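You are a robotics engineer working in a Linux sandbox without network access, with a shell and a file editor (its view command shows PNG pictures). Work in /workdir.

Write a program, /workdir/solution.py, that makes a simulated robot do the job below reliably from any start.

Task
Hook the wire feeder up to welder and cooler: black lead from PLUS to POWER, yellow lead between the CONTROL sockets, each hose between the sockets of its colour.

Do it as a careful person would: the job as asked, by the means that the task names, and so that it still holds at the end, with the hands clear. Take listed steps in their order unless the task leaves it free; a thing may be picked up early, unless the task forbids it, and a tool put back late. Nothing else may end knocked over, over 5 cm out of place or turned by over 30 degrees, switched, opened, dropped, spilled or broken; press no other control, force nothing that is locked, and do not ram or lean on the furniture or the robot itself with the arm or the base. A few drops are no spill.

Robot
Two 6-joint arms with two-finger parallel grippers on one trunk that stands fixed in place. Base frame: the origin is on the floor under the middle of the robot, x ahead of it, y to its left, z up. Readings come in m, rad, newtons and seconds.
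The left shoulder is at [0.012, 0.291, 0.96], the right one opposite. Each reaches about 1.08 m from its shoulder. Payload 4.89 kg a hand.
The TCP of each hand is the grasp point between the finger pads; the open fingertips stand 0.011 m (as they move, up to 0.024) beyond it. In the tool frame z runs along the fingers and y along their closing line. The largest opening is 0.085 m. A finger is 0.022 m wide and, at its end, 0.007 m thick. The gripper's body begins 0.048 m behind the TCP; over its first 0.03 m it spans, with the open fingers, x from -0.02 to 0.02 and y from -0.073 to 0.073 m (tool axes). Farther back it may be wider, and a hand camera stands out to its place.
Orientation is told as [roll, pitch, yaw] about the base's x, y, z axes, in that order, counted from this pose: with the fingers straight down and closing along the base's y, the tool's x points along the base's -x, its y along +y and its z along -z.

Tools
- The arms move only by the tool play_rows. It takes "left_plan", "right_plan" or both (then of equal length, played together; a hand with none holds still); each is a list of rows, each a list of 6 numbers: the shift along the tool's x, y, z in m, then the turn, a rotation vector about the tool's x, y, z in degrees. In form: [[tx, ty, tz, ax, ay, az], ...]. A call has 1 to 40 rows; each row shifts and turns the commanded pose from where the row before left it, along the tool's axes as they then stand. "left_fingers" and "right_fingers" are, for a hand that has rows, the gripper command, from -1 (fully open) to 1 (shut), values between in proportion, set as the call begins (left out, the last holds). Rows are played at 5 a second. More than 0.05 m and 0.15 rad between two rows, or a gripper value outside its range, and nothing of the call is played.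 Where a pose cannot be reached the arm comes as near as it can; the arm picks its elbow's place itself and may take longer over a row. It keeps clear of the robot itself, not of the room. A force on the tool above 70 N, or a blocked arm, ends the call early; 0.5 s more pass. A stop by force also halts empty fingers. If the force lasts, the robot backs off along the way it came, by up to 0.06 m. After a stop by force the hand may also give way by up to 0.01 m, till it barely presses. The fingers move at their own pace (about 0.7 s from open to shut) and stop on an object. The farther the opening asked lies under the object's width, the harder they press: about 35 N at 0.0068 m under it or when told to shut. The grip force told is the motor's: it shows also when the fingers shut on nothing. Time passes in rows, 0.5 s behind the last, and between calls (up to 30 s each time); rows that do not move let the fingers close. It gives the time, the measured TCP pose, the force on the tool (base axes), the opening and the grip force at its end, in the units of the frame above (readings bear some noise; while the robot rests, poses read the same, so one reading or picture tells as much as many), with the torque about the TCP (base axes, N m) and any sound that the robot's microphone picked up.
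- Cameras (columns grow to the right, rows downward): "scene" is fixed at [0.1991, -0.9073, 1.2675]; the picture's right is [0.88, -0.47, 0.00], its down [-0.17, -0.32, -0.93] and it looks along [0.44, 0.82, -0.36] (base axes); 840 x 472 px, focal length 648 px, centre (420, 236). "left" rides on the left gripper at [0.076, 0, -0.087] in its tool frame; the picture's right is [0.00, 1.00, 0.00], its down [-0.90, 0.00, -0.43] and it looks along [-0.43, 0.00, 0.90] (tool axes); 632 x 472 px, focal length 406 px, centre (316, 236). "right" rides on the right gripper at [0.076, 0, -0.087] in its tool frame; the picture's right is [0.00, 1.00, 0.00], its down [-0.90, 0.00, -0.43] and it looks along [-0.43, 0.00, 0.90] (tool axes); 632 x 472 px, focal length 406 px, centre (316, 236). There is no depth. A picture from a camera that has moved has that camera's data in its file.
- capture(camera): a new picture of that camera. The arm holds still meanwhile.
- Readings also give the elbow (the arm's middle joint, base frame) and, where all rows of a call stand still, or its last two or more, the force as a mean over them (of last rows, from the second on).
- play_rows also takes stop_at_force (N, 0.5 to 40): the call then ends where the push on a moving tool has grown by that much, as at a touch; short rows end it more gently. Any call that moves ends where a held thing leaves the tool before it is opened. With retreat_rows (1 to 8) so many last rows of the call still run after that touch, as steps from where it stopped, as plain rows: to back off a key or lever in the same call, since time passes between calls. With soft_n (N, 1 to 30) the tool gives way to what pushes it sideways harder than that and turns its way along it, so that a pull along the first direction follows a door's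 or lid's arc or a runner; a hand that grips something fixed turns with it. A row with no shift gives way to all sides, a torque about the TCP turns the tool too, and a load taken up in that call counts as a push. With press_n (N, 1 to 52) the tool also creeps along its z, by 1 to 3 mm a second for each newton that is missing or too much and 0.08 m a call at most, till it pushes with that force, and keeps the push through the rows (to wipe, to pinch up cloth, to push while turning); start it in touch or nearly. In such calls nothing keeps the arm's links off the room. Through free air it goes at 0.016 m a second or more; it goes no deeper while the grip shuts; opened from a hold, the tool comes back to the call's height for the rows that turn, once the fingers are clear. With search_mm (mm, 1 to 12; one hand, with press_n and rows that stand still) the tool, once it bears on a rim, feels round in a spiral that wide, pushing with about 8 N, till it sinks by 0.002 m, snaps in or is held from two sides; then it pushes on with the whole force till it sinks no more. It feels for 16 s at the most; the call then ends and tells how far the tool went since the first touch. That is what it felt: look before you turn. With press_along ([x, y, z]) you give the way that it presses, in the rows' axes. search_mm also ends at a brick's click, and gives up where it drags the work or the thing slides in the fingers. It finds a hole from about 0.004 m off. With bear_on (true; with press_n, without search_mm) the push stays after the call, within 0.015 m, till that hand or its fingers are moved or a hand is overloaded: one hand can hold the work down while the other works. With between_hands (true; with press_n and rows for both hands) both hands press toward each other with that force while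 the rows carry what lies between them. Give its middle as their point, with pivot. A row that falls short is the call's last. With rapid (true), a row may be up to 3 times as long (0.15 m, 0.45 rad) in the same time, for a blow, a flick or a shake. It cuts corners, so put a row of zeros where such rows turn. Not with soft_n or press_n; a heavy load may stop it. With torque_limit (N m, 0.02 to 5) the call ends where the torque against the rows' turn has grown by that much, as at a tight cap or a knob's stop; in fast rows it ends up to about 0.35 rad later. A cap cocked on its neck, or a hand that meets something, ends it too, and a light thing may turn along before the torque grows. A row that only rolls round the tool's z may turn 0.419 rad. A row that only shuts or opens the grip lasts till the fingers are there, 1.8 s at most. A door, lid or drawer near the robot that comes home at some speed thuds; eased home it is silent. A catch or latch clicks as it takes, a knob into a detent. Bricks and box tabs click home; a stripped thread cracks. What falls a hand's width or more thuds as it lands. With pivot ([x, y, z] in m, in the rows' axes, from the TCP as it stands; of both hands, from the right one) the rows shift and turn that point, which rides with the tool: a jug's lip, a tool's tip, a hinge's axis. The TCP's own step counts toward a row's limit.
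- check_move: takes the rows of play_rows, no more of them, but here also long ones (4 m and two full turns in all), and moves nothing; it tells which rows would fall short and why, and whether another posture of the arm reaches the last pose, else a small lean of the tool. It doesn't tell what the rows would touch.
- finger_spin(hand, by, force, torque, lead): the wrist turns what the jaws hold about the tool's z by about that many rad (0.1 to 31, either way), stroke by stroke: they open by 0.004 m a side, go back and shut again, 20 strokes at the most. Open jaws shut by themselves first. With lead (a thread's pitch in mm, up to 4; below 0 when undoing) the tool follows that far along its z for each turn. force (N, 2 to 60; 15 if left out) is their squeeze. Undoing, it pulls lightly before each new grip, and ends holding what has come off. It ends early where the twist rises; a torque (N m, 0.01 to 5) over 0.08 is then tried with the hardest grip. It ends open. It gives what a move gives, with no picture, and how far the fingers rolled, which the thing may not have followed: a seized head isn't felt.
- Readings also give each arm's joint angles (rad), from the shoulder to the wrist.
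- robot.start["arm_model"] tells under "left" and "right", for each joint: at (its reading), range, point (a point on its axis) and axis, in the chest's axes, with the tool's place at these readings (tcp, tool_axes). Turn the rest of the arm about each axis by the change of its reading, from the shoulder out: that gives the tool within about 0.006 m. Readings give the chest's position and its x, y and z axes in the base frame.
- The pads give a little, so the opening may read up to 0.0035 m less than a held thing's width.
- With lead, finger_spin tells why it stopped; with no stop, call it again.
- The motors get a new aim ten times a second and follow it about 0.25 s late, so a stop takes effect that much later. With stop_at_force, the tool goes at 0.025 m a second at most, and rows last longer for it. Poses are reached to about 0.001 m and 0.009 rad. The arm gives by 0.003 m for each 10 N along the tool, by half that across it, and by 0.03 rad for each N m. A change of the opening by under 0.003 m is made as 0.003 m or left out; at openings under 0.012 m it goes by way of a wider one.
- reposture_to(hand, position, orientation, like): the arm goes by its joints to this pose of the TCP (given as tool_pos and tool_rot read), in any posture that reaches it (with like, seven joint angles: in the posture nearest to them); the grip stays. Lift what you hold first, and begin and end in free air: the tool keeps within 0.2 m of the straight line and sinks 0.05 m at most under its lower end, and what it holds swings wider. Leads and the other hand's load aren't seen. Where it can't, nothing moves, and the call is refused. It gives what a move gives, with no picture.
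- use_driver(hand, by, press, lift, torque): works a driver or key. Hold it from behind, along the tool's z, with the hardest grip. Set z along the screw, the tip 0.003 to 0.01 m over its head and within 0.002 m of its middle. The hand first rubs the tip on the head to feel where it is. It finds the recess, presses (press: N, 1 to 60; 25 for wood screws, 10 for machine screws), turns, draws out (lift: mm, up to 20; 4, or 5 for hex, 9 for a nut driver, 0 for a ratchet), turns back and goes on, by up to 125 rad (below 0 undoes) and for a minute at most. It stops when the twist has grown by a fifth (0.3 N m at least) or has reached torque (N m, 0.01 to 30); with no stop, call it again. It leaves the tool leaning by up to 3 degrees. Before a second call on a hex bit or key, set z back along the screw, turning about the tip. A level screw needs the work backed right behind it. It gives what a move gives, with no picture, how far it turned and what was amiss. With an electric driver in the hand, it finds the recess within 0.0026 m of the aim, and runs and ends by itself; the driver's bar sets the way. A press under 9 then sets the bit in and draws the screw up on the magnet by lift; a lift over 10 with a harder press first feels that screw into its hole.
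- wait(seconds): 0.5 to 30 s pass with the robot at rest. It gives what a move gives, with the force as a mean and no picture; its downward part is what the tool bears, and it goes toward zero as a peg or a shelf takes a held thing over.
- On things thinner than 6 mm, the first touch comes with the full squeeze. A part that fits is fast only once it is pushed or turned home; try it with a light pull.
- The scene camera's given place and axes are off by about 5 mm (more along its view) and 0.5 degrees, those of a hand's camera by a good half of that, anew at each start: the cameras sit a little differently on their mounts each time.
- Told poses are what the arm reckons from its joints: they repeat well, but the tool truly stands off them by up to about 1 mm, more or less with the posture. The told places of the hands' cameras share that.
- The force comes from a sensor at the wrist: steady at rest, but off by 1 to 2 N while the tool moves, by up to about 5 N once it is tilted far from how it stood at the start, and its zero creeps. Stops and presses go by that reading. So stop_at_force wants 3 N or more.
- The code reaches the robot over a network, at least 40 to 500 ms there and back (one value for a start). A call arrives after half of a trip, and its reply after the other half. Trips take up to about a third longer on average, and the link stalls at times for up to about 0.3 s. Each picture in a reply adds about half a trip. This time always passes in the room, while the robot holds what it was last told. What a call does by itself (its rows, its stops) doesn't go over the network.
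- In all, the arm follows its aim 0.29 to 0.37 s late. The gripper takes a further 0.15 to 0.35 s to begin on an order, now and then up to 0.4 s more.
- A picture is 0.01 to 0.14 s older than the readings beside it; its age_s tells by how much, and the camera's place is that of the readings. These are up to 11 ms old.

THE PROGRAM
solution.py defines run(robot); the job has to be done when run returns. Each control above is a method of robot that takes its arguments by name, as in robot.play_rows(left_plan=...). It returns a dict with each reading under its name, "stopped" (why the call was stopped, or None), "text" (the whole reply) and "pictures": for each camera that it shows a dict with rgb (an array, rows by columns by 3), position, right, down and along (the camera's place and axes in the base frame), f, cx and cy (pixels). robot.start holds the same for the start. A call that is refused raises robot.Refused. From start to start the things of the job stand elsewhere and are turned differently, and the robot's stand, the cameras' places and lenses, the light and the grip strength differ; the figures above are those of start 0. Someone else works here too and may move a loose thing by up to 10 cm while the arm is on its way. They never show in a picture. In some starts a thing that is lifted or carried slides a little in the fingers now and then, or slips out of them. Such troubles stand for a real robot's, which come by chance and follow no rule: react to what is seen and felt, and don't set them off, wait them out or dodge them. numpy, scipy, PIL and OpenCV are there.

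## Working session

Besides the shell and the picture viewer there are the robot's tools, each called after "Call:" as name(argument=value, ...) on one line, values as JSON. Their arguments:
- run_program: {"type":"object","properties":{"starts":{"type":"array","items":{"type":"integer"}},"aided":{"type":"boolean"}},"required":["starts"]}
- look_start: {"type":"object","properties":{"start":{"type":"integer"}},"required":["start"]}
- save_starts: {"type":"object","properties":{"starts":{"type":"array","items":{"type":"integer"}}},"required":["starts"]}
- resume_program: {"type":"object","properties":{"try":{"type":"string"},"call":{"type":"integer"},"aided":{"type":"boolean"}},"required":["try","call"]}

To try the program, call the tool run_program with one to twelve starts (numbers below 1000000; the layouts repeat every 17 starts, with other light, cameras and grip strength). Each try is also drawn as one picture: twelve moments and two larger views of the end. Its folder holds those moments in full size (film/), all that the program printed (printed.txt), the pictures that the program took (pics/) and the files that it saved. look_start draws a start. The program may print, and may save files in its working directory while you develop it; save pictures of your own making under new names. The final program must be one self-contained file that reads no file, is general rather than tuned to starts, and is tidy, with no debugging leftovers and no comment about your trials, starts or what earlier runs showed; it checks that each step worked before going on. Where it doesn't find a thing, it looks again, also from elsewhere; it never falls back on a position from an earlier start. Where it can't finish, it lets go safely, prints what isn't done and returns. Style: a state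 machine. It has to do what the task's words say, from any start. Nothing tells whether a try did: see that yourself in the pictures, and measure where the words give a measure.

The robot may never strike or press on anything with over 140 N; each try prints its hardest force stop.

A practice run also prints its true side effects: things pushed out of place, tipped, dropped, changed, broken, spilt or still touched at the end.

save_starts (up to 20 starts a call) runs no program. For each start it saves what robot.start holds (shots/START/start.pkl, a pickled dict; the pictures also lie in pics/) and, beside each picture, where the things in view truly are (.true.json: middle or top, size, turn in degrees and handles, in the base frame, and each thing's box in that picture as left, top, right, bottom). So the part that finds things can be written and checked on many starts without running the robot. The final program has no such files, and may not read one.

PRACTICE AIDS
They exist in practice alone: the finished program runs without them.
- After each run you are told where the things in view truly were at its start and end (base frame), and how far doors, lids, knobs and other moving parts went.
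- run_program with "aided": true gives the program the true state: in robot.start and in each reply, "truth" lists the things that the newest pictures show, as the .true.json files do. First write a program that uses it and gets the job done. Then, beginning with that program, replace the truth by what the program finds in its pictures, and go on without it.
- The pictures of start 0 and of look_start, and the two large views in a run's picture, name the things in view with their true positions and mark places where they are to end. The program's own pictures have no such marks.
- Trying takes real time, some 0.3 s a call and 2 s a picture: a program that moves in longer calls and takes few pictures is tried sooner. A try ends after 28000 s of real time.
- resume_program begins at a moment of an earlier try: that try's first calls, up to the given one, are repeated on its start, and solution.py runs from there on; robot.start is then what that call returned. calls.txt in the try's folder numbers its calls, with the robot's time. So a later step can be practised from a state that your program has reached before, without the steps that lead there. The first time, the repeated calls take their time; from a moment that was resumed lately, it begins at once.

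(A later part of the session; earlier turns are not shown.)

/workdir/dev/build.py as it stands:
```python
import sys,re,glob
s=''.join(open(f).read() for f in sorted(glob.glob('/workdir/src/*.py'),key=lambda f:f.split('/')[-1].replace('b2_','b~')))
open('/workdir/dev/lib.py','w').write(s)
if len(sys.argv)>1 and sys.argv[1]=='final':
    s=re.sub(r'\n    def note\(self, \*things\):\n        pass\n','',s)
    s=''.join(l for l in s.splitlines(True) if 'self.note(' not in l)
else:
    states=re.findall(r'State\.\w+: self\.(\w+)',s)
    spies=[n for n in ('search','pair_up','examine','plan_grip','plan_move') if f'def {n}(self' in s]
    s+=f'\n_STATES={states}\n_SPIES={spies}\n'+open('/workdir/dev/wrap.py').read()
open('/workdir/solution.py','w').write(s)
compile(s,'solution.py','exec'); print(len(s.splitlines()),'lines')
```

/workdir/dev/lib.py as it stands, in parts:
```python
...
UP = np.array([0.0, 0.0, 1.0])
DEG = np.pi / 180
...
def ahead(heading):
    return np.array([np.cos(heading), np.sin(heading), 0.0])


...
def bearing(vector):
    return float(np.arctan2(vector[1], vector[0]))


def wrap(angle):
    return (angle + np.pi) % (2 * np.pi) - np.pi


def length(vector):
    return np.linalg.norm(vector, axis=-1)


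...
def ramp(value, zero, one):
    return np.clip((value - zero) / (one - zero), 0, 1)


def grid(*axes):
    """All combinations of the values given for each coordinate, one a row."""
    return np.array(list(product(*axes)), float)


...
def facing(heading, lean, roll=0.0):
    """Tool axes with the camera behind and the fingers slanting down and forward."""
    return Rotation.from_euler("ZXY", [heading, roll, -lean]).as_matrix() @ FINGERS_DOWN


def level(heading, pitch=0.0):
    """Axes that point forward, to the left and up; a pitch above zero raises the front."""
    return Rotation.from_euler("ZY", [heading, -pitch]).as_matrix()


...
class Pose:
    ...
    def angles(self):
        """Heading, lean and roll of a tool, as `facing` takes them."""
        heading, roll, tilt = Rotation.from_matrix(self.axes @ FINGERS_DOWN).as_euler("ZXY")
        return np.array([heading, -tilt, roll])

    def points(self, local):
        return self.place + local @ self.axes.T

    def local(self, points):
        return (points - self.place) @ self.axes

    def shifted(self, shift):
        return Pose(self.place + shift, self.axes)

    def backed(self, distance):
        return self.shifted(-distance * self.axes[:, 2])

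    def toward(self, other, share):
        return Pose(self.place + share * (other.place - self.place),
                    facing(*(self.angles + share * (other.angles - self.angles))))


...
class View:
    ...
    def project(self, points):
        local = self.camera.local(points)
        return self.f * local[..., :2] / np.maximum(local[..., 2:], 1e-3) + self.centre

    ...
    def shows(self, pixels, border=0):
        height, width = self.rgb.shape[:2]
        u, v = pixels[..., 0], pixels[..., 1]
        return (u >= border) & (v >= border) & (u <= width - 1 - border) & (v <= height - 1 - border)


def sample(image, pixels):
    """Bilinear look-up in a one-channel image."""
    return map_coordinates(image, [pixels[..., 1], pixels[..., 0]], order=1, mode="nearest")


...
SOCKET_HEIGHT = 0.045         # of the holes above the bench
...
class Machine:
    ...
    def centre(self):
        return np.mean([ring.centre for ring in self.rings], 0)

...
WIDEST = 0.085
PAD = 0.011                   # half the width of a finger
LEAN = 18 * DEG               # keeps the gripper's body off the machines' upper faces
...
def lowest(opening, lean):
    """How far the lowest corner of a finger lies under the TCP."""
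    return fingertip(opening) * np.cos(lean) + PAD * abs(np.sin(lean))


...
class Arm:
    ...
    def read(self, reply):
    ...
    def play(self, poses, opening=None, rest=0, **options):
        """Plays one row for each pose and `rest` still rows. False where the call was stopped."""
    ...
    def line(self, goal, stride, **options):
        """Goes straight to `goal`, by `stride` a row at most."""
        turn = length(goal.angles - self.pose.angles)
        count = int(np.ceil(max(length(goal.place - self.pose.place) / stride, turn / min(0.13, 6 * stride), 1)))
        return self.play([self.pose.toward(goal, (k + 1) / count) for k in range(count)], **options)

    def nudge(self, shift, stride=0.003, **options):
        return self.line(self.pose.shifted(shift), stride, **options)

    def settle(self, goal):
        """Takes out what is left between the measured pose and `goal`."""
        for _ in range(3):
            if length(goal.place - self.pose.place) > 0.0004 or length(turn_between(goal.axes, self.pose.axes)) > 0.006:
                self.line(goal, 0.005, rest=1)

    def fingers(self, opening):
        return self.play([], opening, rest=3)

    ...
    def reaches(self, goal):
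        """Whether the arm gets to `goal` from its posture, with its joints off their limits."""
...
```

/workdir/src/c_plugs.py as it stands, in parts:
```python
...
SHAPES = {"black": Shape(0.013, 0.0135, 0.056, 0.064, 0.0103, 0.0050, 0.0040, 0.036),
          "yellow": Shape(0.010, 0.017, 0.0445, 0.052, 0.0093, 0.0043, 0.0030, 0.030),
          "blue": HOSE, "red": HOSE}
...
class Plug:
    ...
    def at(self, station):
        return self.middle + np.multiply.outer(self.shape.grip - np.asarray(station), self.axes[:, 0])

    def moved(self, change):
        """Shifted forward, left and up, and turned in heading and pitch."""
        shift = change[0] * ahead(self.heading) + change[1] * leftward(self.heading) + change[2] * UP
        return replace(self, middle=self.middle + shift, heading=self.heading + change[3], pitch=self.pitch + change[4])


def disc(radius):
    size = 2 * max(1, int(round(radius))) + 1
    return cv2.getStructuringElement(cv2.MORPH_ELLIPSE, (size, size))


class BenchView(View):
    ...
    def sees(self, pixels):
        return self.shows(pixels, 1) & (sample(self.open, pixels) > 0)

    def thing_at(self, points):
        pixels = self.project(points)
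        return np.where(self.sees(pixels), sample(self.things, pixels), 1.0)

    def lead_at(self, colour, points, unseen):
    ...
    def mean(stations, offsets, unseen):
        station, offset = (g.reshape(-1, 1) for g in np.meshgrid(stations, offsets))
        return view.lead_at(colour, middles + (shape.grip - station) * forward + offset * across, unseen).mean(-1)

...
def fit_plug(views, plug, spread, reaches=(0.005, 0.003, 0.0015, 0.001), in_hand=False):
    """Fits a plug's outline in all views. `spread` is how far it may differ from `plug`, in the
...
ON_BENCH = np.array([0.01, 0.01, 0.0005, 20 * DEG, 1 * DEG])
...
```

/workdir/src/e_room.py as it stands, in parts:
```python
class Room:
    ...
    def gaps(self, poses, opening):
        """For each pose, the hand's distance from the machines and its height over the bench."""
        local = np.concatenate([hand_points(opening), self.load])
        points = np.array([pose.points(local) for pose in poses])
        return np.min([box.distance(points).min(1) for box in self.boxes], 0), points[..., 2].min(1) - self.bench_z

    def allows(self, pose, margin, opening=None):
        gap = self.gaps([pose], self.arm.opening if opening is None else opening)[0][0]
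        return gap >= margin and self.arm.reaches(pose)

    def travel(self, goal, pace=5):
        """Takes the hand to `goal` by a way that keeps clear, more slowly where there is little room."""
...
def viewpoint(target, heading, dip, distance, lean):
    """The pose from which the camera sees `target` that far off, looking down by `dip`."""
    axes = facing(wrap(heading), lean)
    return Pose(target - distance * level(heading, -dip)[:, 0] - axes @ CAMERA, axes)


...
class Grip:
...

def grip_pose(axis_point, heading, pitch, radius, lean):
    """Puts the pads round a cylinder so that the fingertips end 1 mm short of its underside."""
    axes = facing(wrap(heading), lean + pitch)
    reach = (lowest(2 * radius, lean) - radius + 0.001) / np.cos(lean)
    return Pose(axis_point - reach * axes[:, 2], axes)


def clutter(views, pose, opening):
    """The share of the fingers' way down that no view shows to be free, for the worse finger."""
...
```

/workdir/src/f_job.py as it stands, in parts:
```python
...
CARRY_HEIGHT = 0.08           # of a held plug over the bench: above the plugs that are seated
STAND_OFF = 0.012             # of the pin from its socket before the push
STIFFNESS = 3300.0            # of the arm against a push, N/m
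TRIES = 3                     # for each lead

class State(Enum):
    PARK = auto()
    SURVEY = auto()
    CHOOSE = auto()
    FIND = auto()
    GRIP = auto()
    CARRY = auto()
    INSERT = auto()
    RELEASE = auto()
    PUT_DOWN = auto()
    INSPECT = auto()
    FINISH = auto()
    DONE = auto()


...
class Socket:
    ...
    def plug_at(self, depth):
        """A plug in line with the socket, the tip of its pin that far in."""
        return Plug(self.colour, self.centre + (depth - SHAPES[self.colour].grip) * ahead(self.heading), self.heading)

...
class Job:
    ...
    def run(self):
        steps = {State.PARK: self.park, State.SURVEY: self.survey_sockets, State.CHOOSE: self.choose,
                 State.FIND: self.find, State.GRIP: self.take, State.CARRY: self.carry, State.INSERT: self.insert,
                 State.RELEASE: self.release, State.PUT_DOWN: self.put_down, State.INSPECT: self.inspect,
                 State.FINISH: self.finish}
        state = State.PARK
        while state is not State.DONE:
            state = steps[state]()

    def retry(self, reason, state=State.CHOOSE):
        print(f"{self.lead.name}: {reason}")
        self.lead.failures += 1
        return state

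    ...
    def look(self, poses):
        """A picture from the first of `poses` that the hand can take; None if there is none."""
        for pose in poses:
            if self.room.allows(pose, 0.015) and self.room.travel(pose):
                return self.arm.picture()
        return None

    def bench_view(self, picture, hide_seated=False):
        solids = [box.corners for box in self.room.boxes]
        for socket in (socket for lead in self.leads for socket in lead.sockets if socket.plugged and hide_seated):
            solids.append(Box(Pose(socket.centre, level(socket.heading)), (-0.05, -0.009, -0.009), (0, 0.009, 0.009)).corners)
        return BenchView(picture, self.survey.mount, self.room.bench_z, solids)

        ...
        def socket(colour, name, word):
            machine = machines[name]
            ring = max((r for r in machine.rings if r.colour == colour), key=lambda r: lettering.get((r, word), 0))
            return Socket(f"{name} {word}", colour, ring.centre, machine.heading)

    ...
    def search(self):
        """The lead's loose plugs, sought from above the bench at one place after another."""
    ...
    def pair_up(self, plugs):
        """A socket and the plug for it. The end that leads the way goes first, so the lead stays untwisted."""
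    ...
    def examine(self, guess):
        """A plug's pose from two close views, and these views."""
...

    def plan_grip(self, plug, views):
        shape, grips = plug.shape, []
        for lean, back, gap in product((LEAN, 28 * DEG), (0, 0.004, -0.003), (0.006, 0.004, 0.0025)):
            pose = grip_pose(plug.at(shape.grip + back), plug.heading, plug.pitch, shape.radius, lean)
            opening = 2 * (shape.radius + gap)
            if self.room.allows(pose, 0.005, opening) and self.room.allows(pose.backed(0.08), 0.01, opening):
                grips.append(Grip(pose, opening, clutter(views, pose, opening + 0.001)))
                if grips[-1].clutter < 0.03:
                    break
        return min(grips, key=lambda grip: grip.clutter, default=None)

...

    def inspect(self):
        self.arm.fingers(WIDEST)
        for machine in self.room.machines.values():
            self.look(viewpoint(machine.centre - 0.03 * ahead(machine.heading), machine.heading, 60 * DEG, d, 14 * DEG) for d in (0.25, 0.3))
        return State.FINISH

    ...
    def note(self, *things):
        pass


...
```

View /workdir/runs/006_start3/film.png

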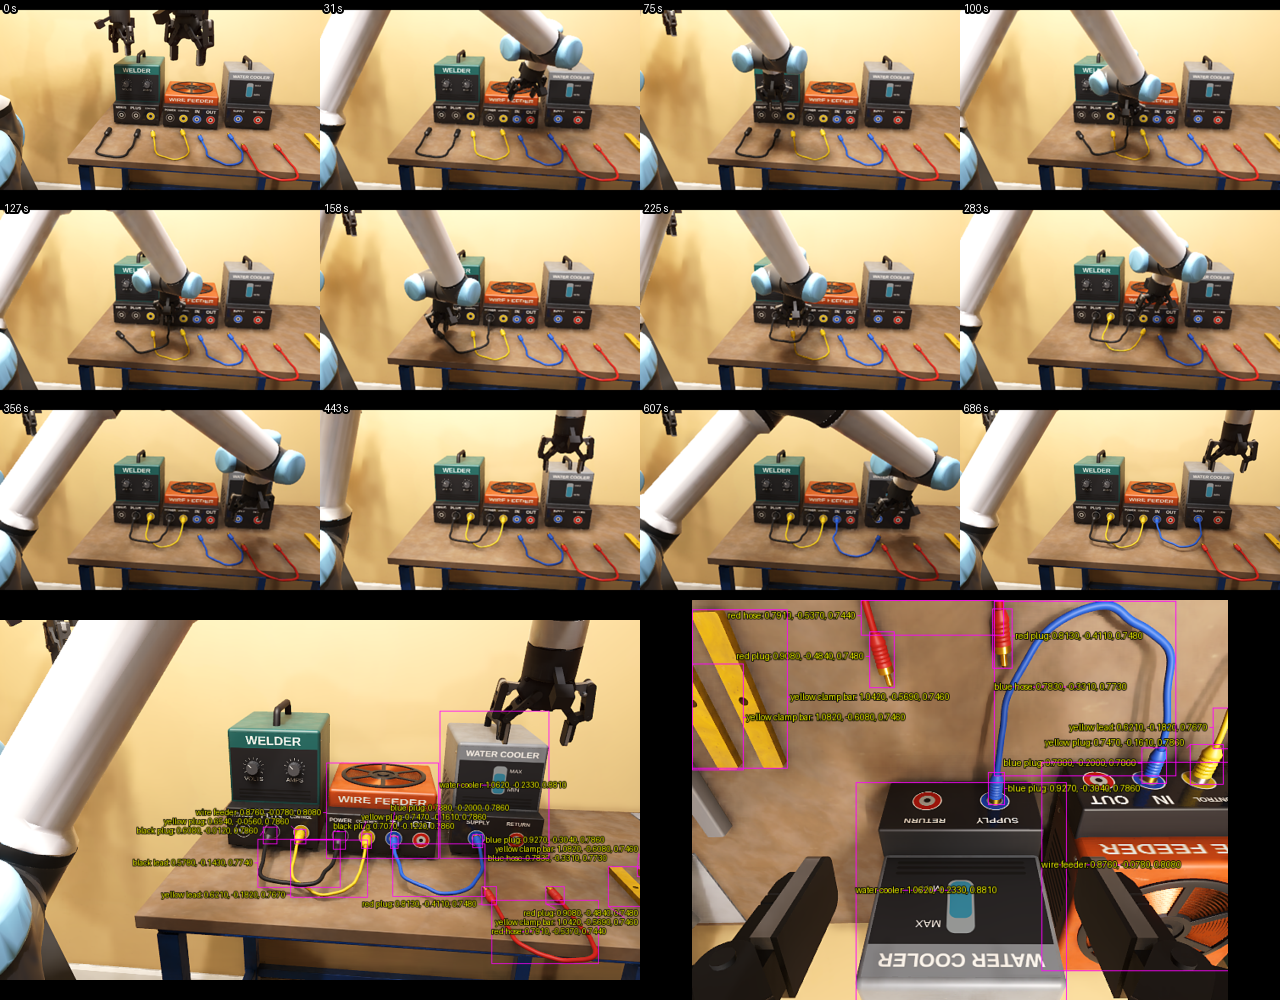

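```bash
cd /workdir && awk '/^\[258\]/,/^\[286\]/' runs/006_start3/printed.txt | cut -c1-200;  awk '/^\[57\]/,/^\[69\]/' runs/006_start3/printed.txt | cut -c1-200; awk '/^\[134\]/,/^\[145\]/' runs/006_start3/printed.txt | cut -c1-200; sed -n '38,50p' runs/006_start3/calls.txt | cut -c1-220; ls -la --time-style=full-iso runs/006_start3 solution.py
```

```text
[258] t=483 carry -> INSERT
   [260] push 1.1 [-0.1, 0.1, -0.1]
   [261] push 2.6 [2.0, 0.0, -0.3]
   [262] push 3.8 [5.5, 0.0, -0.4]
   [263] push 4.4 [7.2, 0.1, -0.2]
   [264] push 7.1 [5.3, 1.2, -0.3]
   [265] push 7.9 [9.5, 0.4, -0.7]
   [266] push 8.7 [13.3, -0.3, -0.6]
   [267] push 9.3 [16.1, -0.3, -0.8]
   [268] push 10.0 [19.1, -1.9, -1.6]
   [269] push 11.5 [23.6, -2.6, -1.9]
   [270] push 12.4 [25.6, -1.4, -2.9]
   [271] push 14.8 [24.7, -0.8, -3.8]
   [272] push 15.0 [28.2, -0.9, -3.5]
   [273] push 16.2 [30.1, -1.1, -3.9]
   [274] push 20.8 [23.5, -0.3, -3.0]
blue hose: the plug did not latch
[275] t=515 insert -> PUT_DOWN
[279] t=524 put_down -> CHOOSE
   [282] search blue sc 1.00 at [-82, -8, 8] of feeder IN h 16 err [-0.7, 1.7, -0.0] h -0.6 pitch -0.0/0.0; blue sc 1.00 at [-101, 1, 8] of cooler SUPPLY h -1 err [0.2, 0.5, -2.1] h -0.1 pitch -0.0/11
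   [282] pair_up feeder IN; blue sc 1.00 at [-82, -8, 8] of feeder IN h 16 err [-0.7, 1.7, -0.0] h -0.6 pitch -0.0/0.0
   [286] examine blue sc 1.00 at [-82, -8, 8] of feeder IN h 16 err [-1.3, 1.6, 0.1] h -0.2 pitch -0.7/0.0
   [286] plan_grip grip open 28 lean 18 clutter 0.00
[286] t=538 find -> GRIP
[57] t=105 carry -> INSERT
   [59] push 1.1 [0.9, 0.1, 0.6]
   [60] push 2.2 [4.4, 0.7, -0.8]
   [61] push 3.7 [5.0, 1.1, -1.1]
   [62] push 5.8 [3.5, 1.0, 0.0]
   [63] push 7.3 [6.3, 0.5, 0.0]
   [64] push 8.3 [9.9, 0.4, -0.5]
   [65] push 9.4 [13.2, -1.3, -2.0]
   [66] push 11.9 [9.6, 0.6, -1.6]
   [67] stop: None heard: snap {} 
   [67] push 13.5 [11.5, -1.1, -1.8]
   [68] relieve 13.5 [3.4, 0.8, 1.7]
   [69] relieve 13.5 [3.0, 0.7, 1.8]
[69] t=127 insert -> RELEASE
[134] t=248 carry -> INSERT
   [136] push 0.2 [-0.4, -0.4, 0.4]
   [137] push 1.8 [3.0, -0.3, 0.3]
   [138] push 2.4 [8.2, 0.3, -0.6]
   [139] push 2.9 [12.2, -1.3, -2.3]
   [140] push 4.9 [12.4, 0.5, -2.0]
   [141] push 5.7 [16.6, -0.4, -2.9]
   [142] push 6.3 [20.6, -1.3, -4.1]
   [143] stop: None heard: snap {} 
   [143] push 9.0 [16.8, 1.0, -1.4]
   [144] relieve 9.1 [5.9, 0.1, 0.7]
   [145] relieve 9.0 [2.7, -0.1, 1.0]
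[145] t=269 insert -> RELEASE
38 72.5 s capture
39 75.1 s play_rows
40 77.1 s play_rows
41 78.9 s play_rows
42 80.3 s play_rows
43 81.7 s play_rows
44 83.1 s play_rows
45 85.3 s play_rows
46 88.9 s play_rows
47 90.1 s play_rows
48 92.1 s play_rows
49 92.5 s capture
50 95.1 s play_rows
-rw-r--r-- 1 agent agent 57195 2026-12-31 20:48:11.519403950 +0000 solution.py

runs/006_start3:
total 30256
drwxr-xr-x 4 agent agent     4096 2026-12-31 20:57:46.418401246 +0000 .
drwxr-xr-x 7 agent agent     4096 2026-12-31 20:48:21.274377409 +0000 ..
-rw-r--r-- 1 agent agent     7729 1970-01-01 00:00:00.000000000 +0000 calls.txt
drwxr-xr-x 2 agent agent     4096 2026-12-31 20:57:46.386401245 +0000 film
-rw-r--r-- 1 agent agent  1487865 1970-01-01 00:00:00.000000000 +0000 film.png
-rw-r--r-- 1 agent agent 29394351 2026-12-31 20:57:34.458400742 +0000 log.pkl
drwxr-xr-x 2 agent agent     4096 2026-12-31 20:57:33.003334705 +0000 pics
-rw-r--r-- 1 agent agent    11623 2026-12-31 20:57:34.439507592 +0000 printed.txt
-rw-r--r-- 1 agent agent    57195 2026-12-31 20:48:21.279510621 +0000 solution.py
```

```bash
cd /workdir && python3 - <<'E'
s=open('src/c_plugs.py').read()
s=s.rstrip()+'''


def trace_cable(view, plug):
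    """Places and headings (toward the plug) along its cable, 1 cm apart, as far back as it shows."""
    ridge = cv2.distanceTransform((view.leads[plug.colour] > 0.4).astype(np.uint8), cv2.DIST_L2, 3)
    place, heading, trace = plug.at(plug.shape.length + 0.003), plug.heading, []
    place[2] = view.bench_z + plug.shape.cable
    turns, missed = np.arange(-30, 31, 3) * DEG, 0
    while len(trace) < 16 and missed < 3:
        ways = np.array([ahead(heading + turn) for turn in turns])
        pixels = view.project(place - ways[:, None] * np.array([0.006, 0.010, 0.014])[:, None])
        inside = sample(ridge, pixels) * view.sees(pixels)
        best = np.argmax(inside.mean(1) - 0.5 * abs(turns))
        place, heading = place - 0.01 * ways[best], heading + turns[best]
        missed = 0 if inside[best].min() > 1 else missed + 1
        if not missed:
            trace.append((place, heading))
    return trace


'''
s=s.replace('''    def thing_at(self, points):
        pixels = self.project(points)
        return np.where(self.sees(pixels), sample(self.things, pixels), 1.0)
''','''    def thing_at(self, points, but=None):
        pixels = self.project(points)
        things = sample(self.things, pixels)
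        if but:
            things *= 1 - sample(cv2.dilate(self.leads[but], disc(2)), pixels)
        return np.where(self.sees(pixels), things, 1.0)
''')
open('src/c_plugs.py','w').write(s)

s=open('src/e_room.py').read()
s=s.replace('''def grip_pose(axis_point, heading, pitch, radius, lean):
    """Puts the pads round a cylinder so that the fingertips end 1 mm short of its underside."""
    axes = facing(wrap(heading), lean + pitch)
    reach = (lowest(2 * radius, lean) - radius + 0.001) / np.cos(lean)
''','''def grip_pose(axis_point, heading, pitch, depth, lean):
    """Puts the pads round an axis, so that the fingertips reach `depth` under it."""
    axes = facing(wrap(heading), lean + pitch)
    reach = (lowest(0, lean) - depth) / np.cos(lean)
''')
open('src/e_room.py','w').write(s)

s=open('src/f_job.py').read()
a=s.index('    def plan_grip(self'); b=s.index('    def inspect(self')
s=s[:a]+'''    def best_grip(self, poses, radius, views):
        """The first clear grip among `poses`, else the least cluttered; None if the hand can take none."""
        grips = []
        for pose in poses:
            if self.room.allows(pose, 0.005, 0.035) and self.room.allows(pose.backed(0.08), 0.01, 0.035):
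                for gap in (0.006, 0.0045, 0.003):
                    grips.append(Grip(pose, 2 * (radius + gap), clutter(views, pose, 2 * (radius + gap) + 0.001)))
                    if grips[-1].clutter < CLEAR:
                        return grips[-1]
        return min(grips, key=lambda grip: grip.clutter, default=None)

    def plan_grip(self, plug, views):
        shape = plug.shape
        return self.best_grip((grip_pose(plug.at(shape.grip + back), plug.heading, plug.pitch, shape.radius - 0.001, lean)
                               for lean, back in product((LEAN, 28 * DEG), (0, 0.004, -0.003))), shape.radius, views)

    def find(self):
        self.arm.fingers(WIDEST)
        plugs = self.search()
        if not plugs:
            return self.retry("no loose plug found")
        self.socket, guess = self.pair_up(plugs)
        self.plug, self.views = self.examine(guess)
        if self.plug is None:
            return self.retry("the plug did not show at a close look")
        resting = self.room.bench_z + self.plug.shape.radius
        if abs(self.plug.middle[2] - resting) < 0.0025 and abs(self.plug.pitch) < 4 * DEG:
            self.plug = fit_plug(self.views, replace(self.plug, middle=np.r_[self.plug.middle[:2], resting], pitch=0.0), ON_BENCH)
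        self.grip = self.plan_grip(self.plug, self.views)
        return State.GRIP if self.grip and self.grip.clutter < 2 * CLEAR else State.FREE

    def plan_move(self, view):
        """Where on the bench the plug would lie clear of the other leads, not far from where it is."""
        plug, room = self.plug, self.room
        row = Pose(np.r_[self.socket.centre[:2], room.bench_z + plug.shape.radius], level(room.heading))
        now, anchor = row.local(plug.middle), row.local(np.array([socket.centre for socket in self.lead.sockets]))
        around = grid(np.arange(-0.04, 0.031, 0.007), np.arange(-0.04, 0.041, 0.004), [0])
        weights = ramp(abs(around[:, 1]), 0.045, 0.022)
        best, cheapest = None, np.inf
        for place in grid(np.arange(-0.19, -0.085, 0.02), now[1] + np.arange(-0.14, 0.141, 0.01), [0]):
            spot = replace(plug, middle=row.points(place), heading=room.heading, pitch=0.0)
            cost = ((view.thing_at(spot.pose.points(around), but=plug.colour) * weights).mean() + 0.3 * length(place - now)
                    + 0.2 * length(place) + 2 * max(0, length(place - anchor).max() - 0.26)
                    + 0.05 * ramp(length(place - now), 0.025, 0.015))
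            if cost < cheapest and self.arm.reaches(grip_pose(spot.middle, spot.heading, 0, 0, LEAN)):
                best, cheapest = spot, cost
        return best

    def free(self):
        """Takes the lead by its cable and lays the plug where the fingers can get round it."""
        arm, room, plug, radius = self.arm, self.room, self.plug, self.plug.shape.cable
        self.lead.failures += 0.5
        picture = self.look(viewpoint(plug.at(0.06), room.heading, 68 * DEG, distance, 8 * DEG) for distance in (0.36, 0.42))
        if picture is None:
            return State.CHOOSE
        view = self.bench_view(picture)
        grip = self.best_grip((grip_pose(place, heading + turn, 0, radius - 0.001, lean)
                               for place, heading in trace_cable(view, plug)[1:]
                               for turn in (0, np.pi) if abs(wrap(heading + turn - room.heading)) < 110 * DEG
                               for lean in (6 * DEG, 22 * DEG)), radius, [view, *self.views])
        spot = self.plan_move(view)
        self.note("cable", grip, grip and float(length(grip.pose.place - plug.middle)))
        if grip is None or spot is None:
            return self.retry("no place to take the cable")
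        if self.descend(grip) is None:
            return self.retry("a finger landed on something")
        arm.fingers(0)
        self.note("cable opening", arm.opening)
        if 0.003 < arm.opening < 2 * radius + 0.002:
            start = arm.pose
            turn = wrap(spot.heading - plug.heading)
            turn = np.clip(wrap(start.angles[0] - room.heading) + turn, -100 * DEG, 100 * DEG) - wrap(start.angles[0] - room.heading)
            place = spot.middle + level(turn) @ (start.place - plug.middle)
            goal = Pose(np.r_[place[:2], start.place[2]], level(turn) @ start.axes)
            lift = 0.025 * UP
            if room.gaps([start.toward(goal, share) for share in np.linspace(0, 1, 12)], arm.opening)[0].min() > 0.004:
                arm.nudge(lift, 0.005, stop_at_force=8)
                arm.line(goal.shifted(lift), 0.005, stop_at_force=8)
                arm.nudge((start.place[2] - arm.pose.place[2]) * UP, 0.004, stop_at_force=5)
        self.let_go()
        return State.CHOOSE

    def carried(self):
        pose = self.arm.pose @ self.held
        return Plug(self.lead.colour, pose.place, bearing(pose.axes[:, 0]), np.arcsin(pose.axes[2, 0]))

    def hold(self, plug):
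        """Notes where `plug` sits in the hand; the pads centre it and line it up."""
        tool = self.arm.pose
        self.held = Pose(tool.local(plug.middle) * [1, 0, 1], facing(0, tool.angles[1] - plug.pitch).T)
        self.room.load = self.held.points(grid([plug.shape.grip], [-0.005, 0.005], [-0.005, 0.005]))

    def let_go(self):
        self.arm.fingers(self.arm.opening + 0.012)
        self.held, self.room.load = None, np.zeros((0, 3))
        self.arm.line(self.arm.pose.backed(0.08), 0.012)

    def descend(self, grip):
        """Lowers the fingers to `grip`, feeling for the bench. Gives the height of the bench, as felt
        or else as seen; None, with the hand back up, where something is in the way."""
        arm, bench_z = self.arm, self.room.bench_z
        arm.fingers(grip.opening)
        if not self.room.travel(grip.pose.backed(0.06)):
            return None
        arm.settle(grip.pose.backed(0.06))
        aim = grip.pose.place[2] - lowest(0, grip.pose.angles[1])
        deeper = 0.005 if aim < bench_z + 0.002 else 0.0
        free = (arm.line(grip.pose.backed(0.012), 0.005, stop_at_force=4)
                and arm.line(grip.pose.backed(-deeper), 0.002, stop_at_force=4))
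        felt = arm.pose.place[2] - lowest(arm.opening, arm.pose.angles[1])
        self.note("touch", not free, felt - bench_z)
        if felt > aim + 0.002:
            arm.line(grip.pose.backed(0.08), 0.012)
            return None
        if not free:
            arm.line(arm.pose.backed(0.0018), 0.002)
        return felt if deeper and not free else bench_z

    def take(self):
        arm, plug = self.arm, self.plug
        bench_z = self.descend(self.grip)
        if bench_z is None:
            return self.retry("a finger landed on something")
        arm.fingers(0)
        if abs(arm.opening - 2 * plug.shape.radius) > 0.002:
            self.let_go()
            return self.retry("the fingers did not close on the plug alone")
        self.hold(replace(plug, middle=plug.middle + (bench_z - self.room.bench_z) * UP))
        return State.CARRY

    def bring(self, plug):
        return plug.pose @ self.held.inverse

    def check_hold(self):
        view = self.bench_view(self.arm.picture())
        seen = fit_plug([view], self.carried(), np.array([0.004, 0.002, 0.003, 1 * DEG, 8 * DEG]), in_hand=True)
        self.note("hold", seen)
        return seen

    def carry(self):
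        arm = self.arm
        self.check_hold()
        rise = self.room.bench_z + CARRY_HEIGHT - self.carried().middle[2]
        above = self.bring(self.socket.plug_at(-0.035)).shifted((CARRY_HEIGHT - SOCKET_HEIGHT) * UP)
        before = self.bring(self.socket.plug_at(-STAND_OFF))
        if arm.line(arm.pose.backed(rise / np.cos(LEAN)), 0.012) and self.room.travel(above, 4) and arm.line(before, 0.008):
            arm.settle(before)
            self.check_hold()
            return State.INSERT
        if arm.opening < 0.005 or "left" in str(arm.stopped):
            self.let_go()
            return self.retry("the plug slipped out")
        return self.retry(f"the carry was stopped", State.PUT_DOWN)

    def depth(self):
        """How far the held plug's pin is in its socket."""
        return (self.carried().at(0) - self.socket.centre) @ ahead(self.socket.heading)

    def load(self):
        """The hand's push on the socket: inward, to the left and up."""
        return (self.unloaded - self.arm.force) @ level(self.socket.heading)

    def step(self, inward):
        """A short move into the socket that gives way to side forces."""
        shift = np.r_[inward, -0.5 * self.load()[1:] / STIFFNESS]
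        self.arm.nudge(level(self.socket.heading) @ shift, rest=3)
        self.note("push", self.depth(), self.load())

    def push(self, force, depth):
        """Pushes till the plug snaps in (True), or up to that force or depth."""
        for _ in range(25):
            if self.arm.snapped or self.arm.stopped or self.load()[0] > force or self.depth() > depth:
                break
            self.step(0.003)
        snapped = self.arm.snapped
        for _ in range(3):
            if abs(self.load()[0]) > 4:
                self.step(-0.85 * self.load()[0] / STIFFNESS)
        return snapped

    def insert(self):
        arm, shape = self.arm, SHAPES[self.lead.colour]
        arm.play([], rest=3)
        self.unloaded = arm.force
        self.step(0.003 - self.depth())
        if self.load()[0] > 5 and self.depth() < 0.002:
            way = arm.pose.axes.T @ ahead(self.socket.heading)
            arm.play([], rest=3, press_n=10, search_mm=5, press_along=way.tolist())
            arm.play([], rest=3)
            self.note("search", self.depth(), self.load())
        if self.push(FRICTION, shape.pin + 0.002):
            return State.RELEASE
        if self.depth() > 0.4 * shape.pin:
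            return State.PRESS
        arm.nudge(-0.04 * ahead(self.socket.heading), 0.005)
        return self.retry("the pin did not go in", State.PUT_DOWN)

    def press_home(self):
        """The pads alone would slip: straddles the cable and pushes on the plug's tapered end."""
        arm, shape, plug = self.arm, SHAPES[self.lead.colour], self.carried()
        arm.fingers(arm.opening + 0.006)
        arm.line(grip_pose(plug.at(shape.length + 0.005 + PAD), plug.heading, 0, 0.015, LEAN), 0.006)
        self.hold(plug.moved([-0.005, 0, 0, 0, 0]))
        arm.fingers(0.0105)
        self.unloaded = arm.force
        if self.push(52, shape.pin + 0.008):
            return State.RELEASE
        self.let_go()
        return self.retry("the plug did not latch")

    def release(self):
        self.let_go()
        self.socket.plugged = True
        return State.CHOOSE

    def put_down(self):
        arm = self.arm
        arm.nudge(-0.05 * ahead(self.room.heading), 0.01)
        drop = self.carried().middle[2] - self.room.bench_z - SHAPES[self.lead.colour].radius
        arm.nudge(-drop * UP, 0.005, stop_at_force=5)
        self.let_go()
        return State.CHOOSE

'''+s[b:]
s=s.replace('''TRIES = 3 ''','''FRICTION = 18.0               # a push that the pads pass on without slipping
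CLEAR = 0.03                  # clutter that does not count
TRIES = 4 ''')
s=s.replace('''    GRIP = auto()
''','''    FREE = auto()
    GRIP = auto()
''').replace('''    RELEASE = auto()
''','''    PRESS = auto()
    RELEASE = auto()
''').replace("State.FINISH: self.finish}","State.FINISH: self.finish, State.FREE: self.free, State.PRESS: self.press_home}")
s=s.replace('''            self.look(viewpoint(machine.centre - 0.03 * ahead(machine.heading), machine.heading, 60 * DEG, d, 14 * DEG) for d in (0.25, 0.3))
''','''            for turn in (-25, 25):
                self.look(viewpoint(machine.centre - 0.03 * ahead(machine.heading), machine.heading + turn * DEG, 58 * DEG, d, 16 * DEG) for d in (0.25, 0.3))
''')
open('src/f_job.py','w').write(s)
E
python3 dev/build.py
```

```text
1350 lines
```

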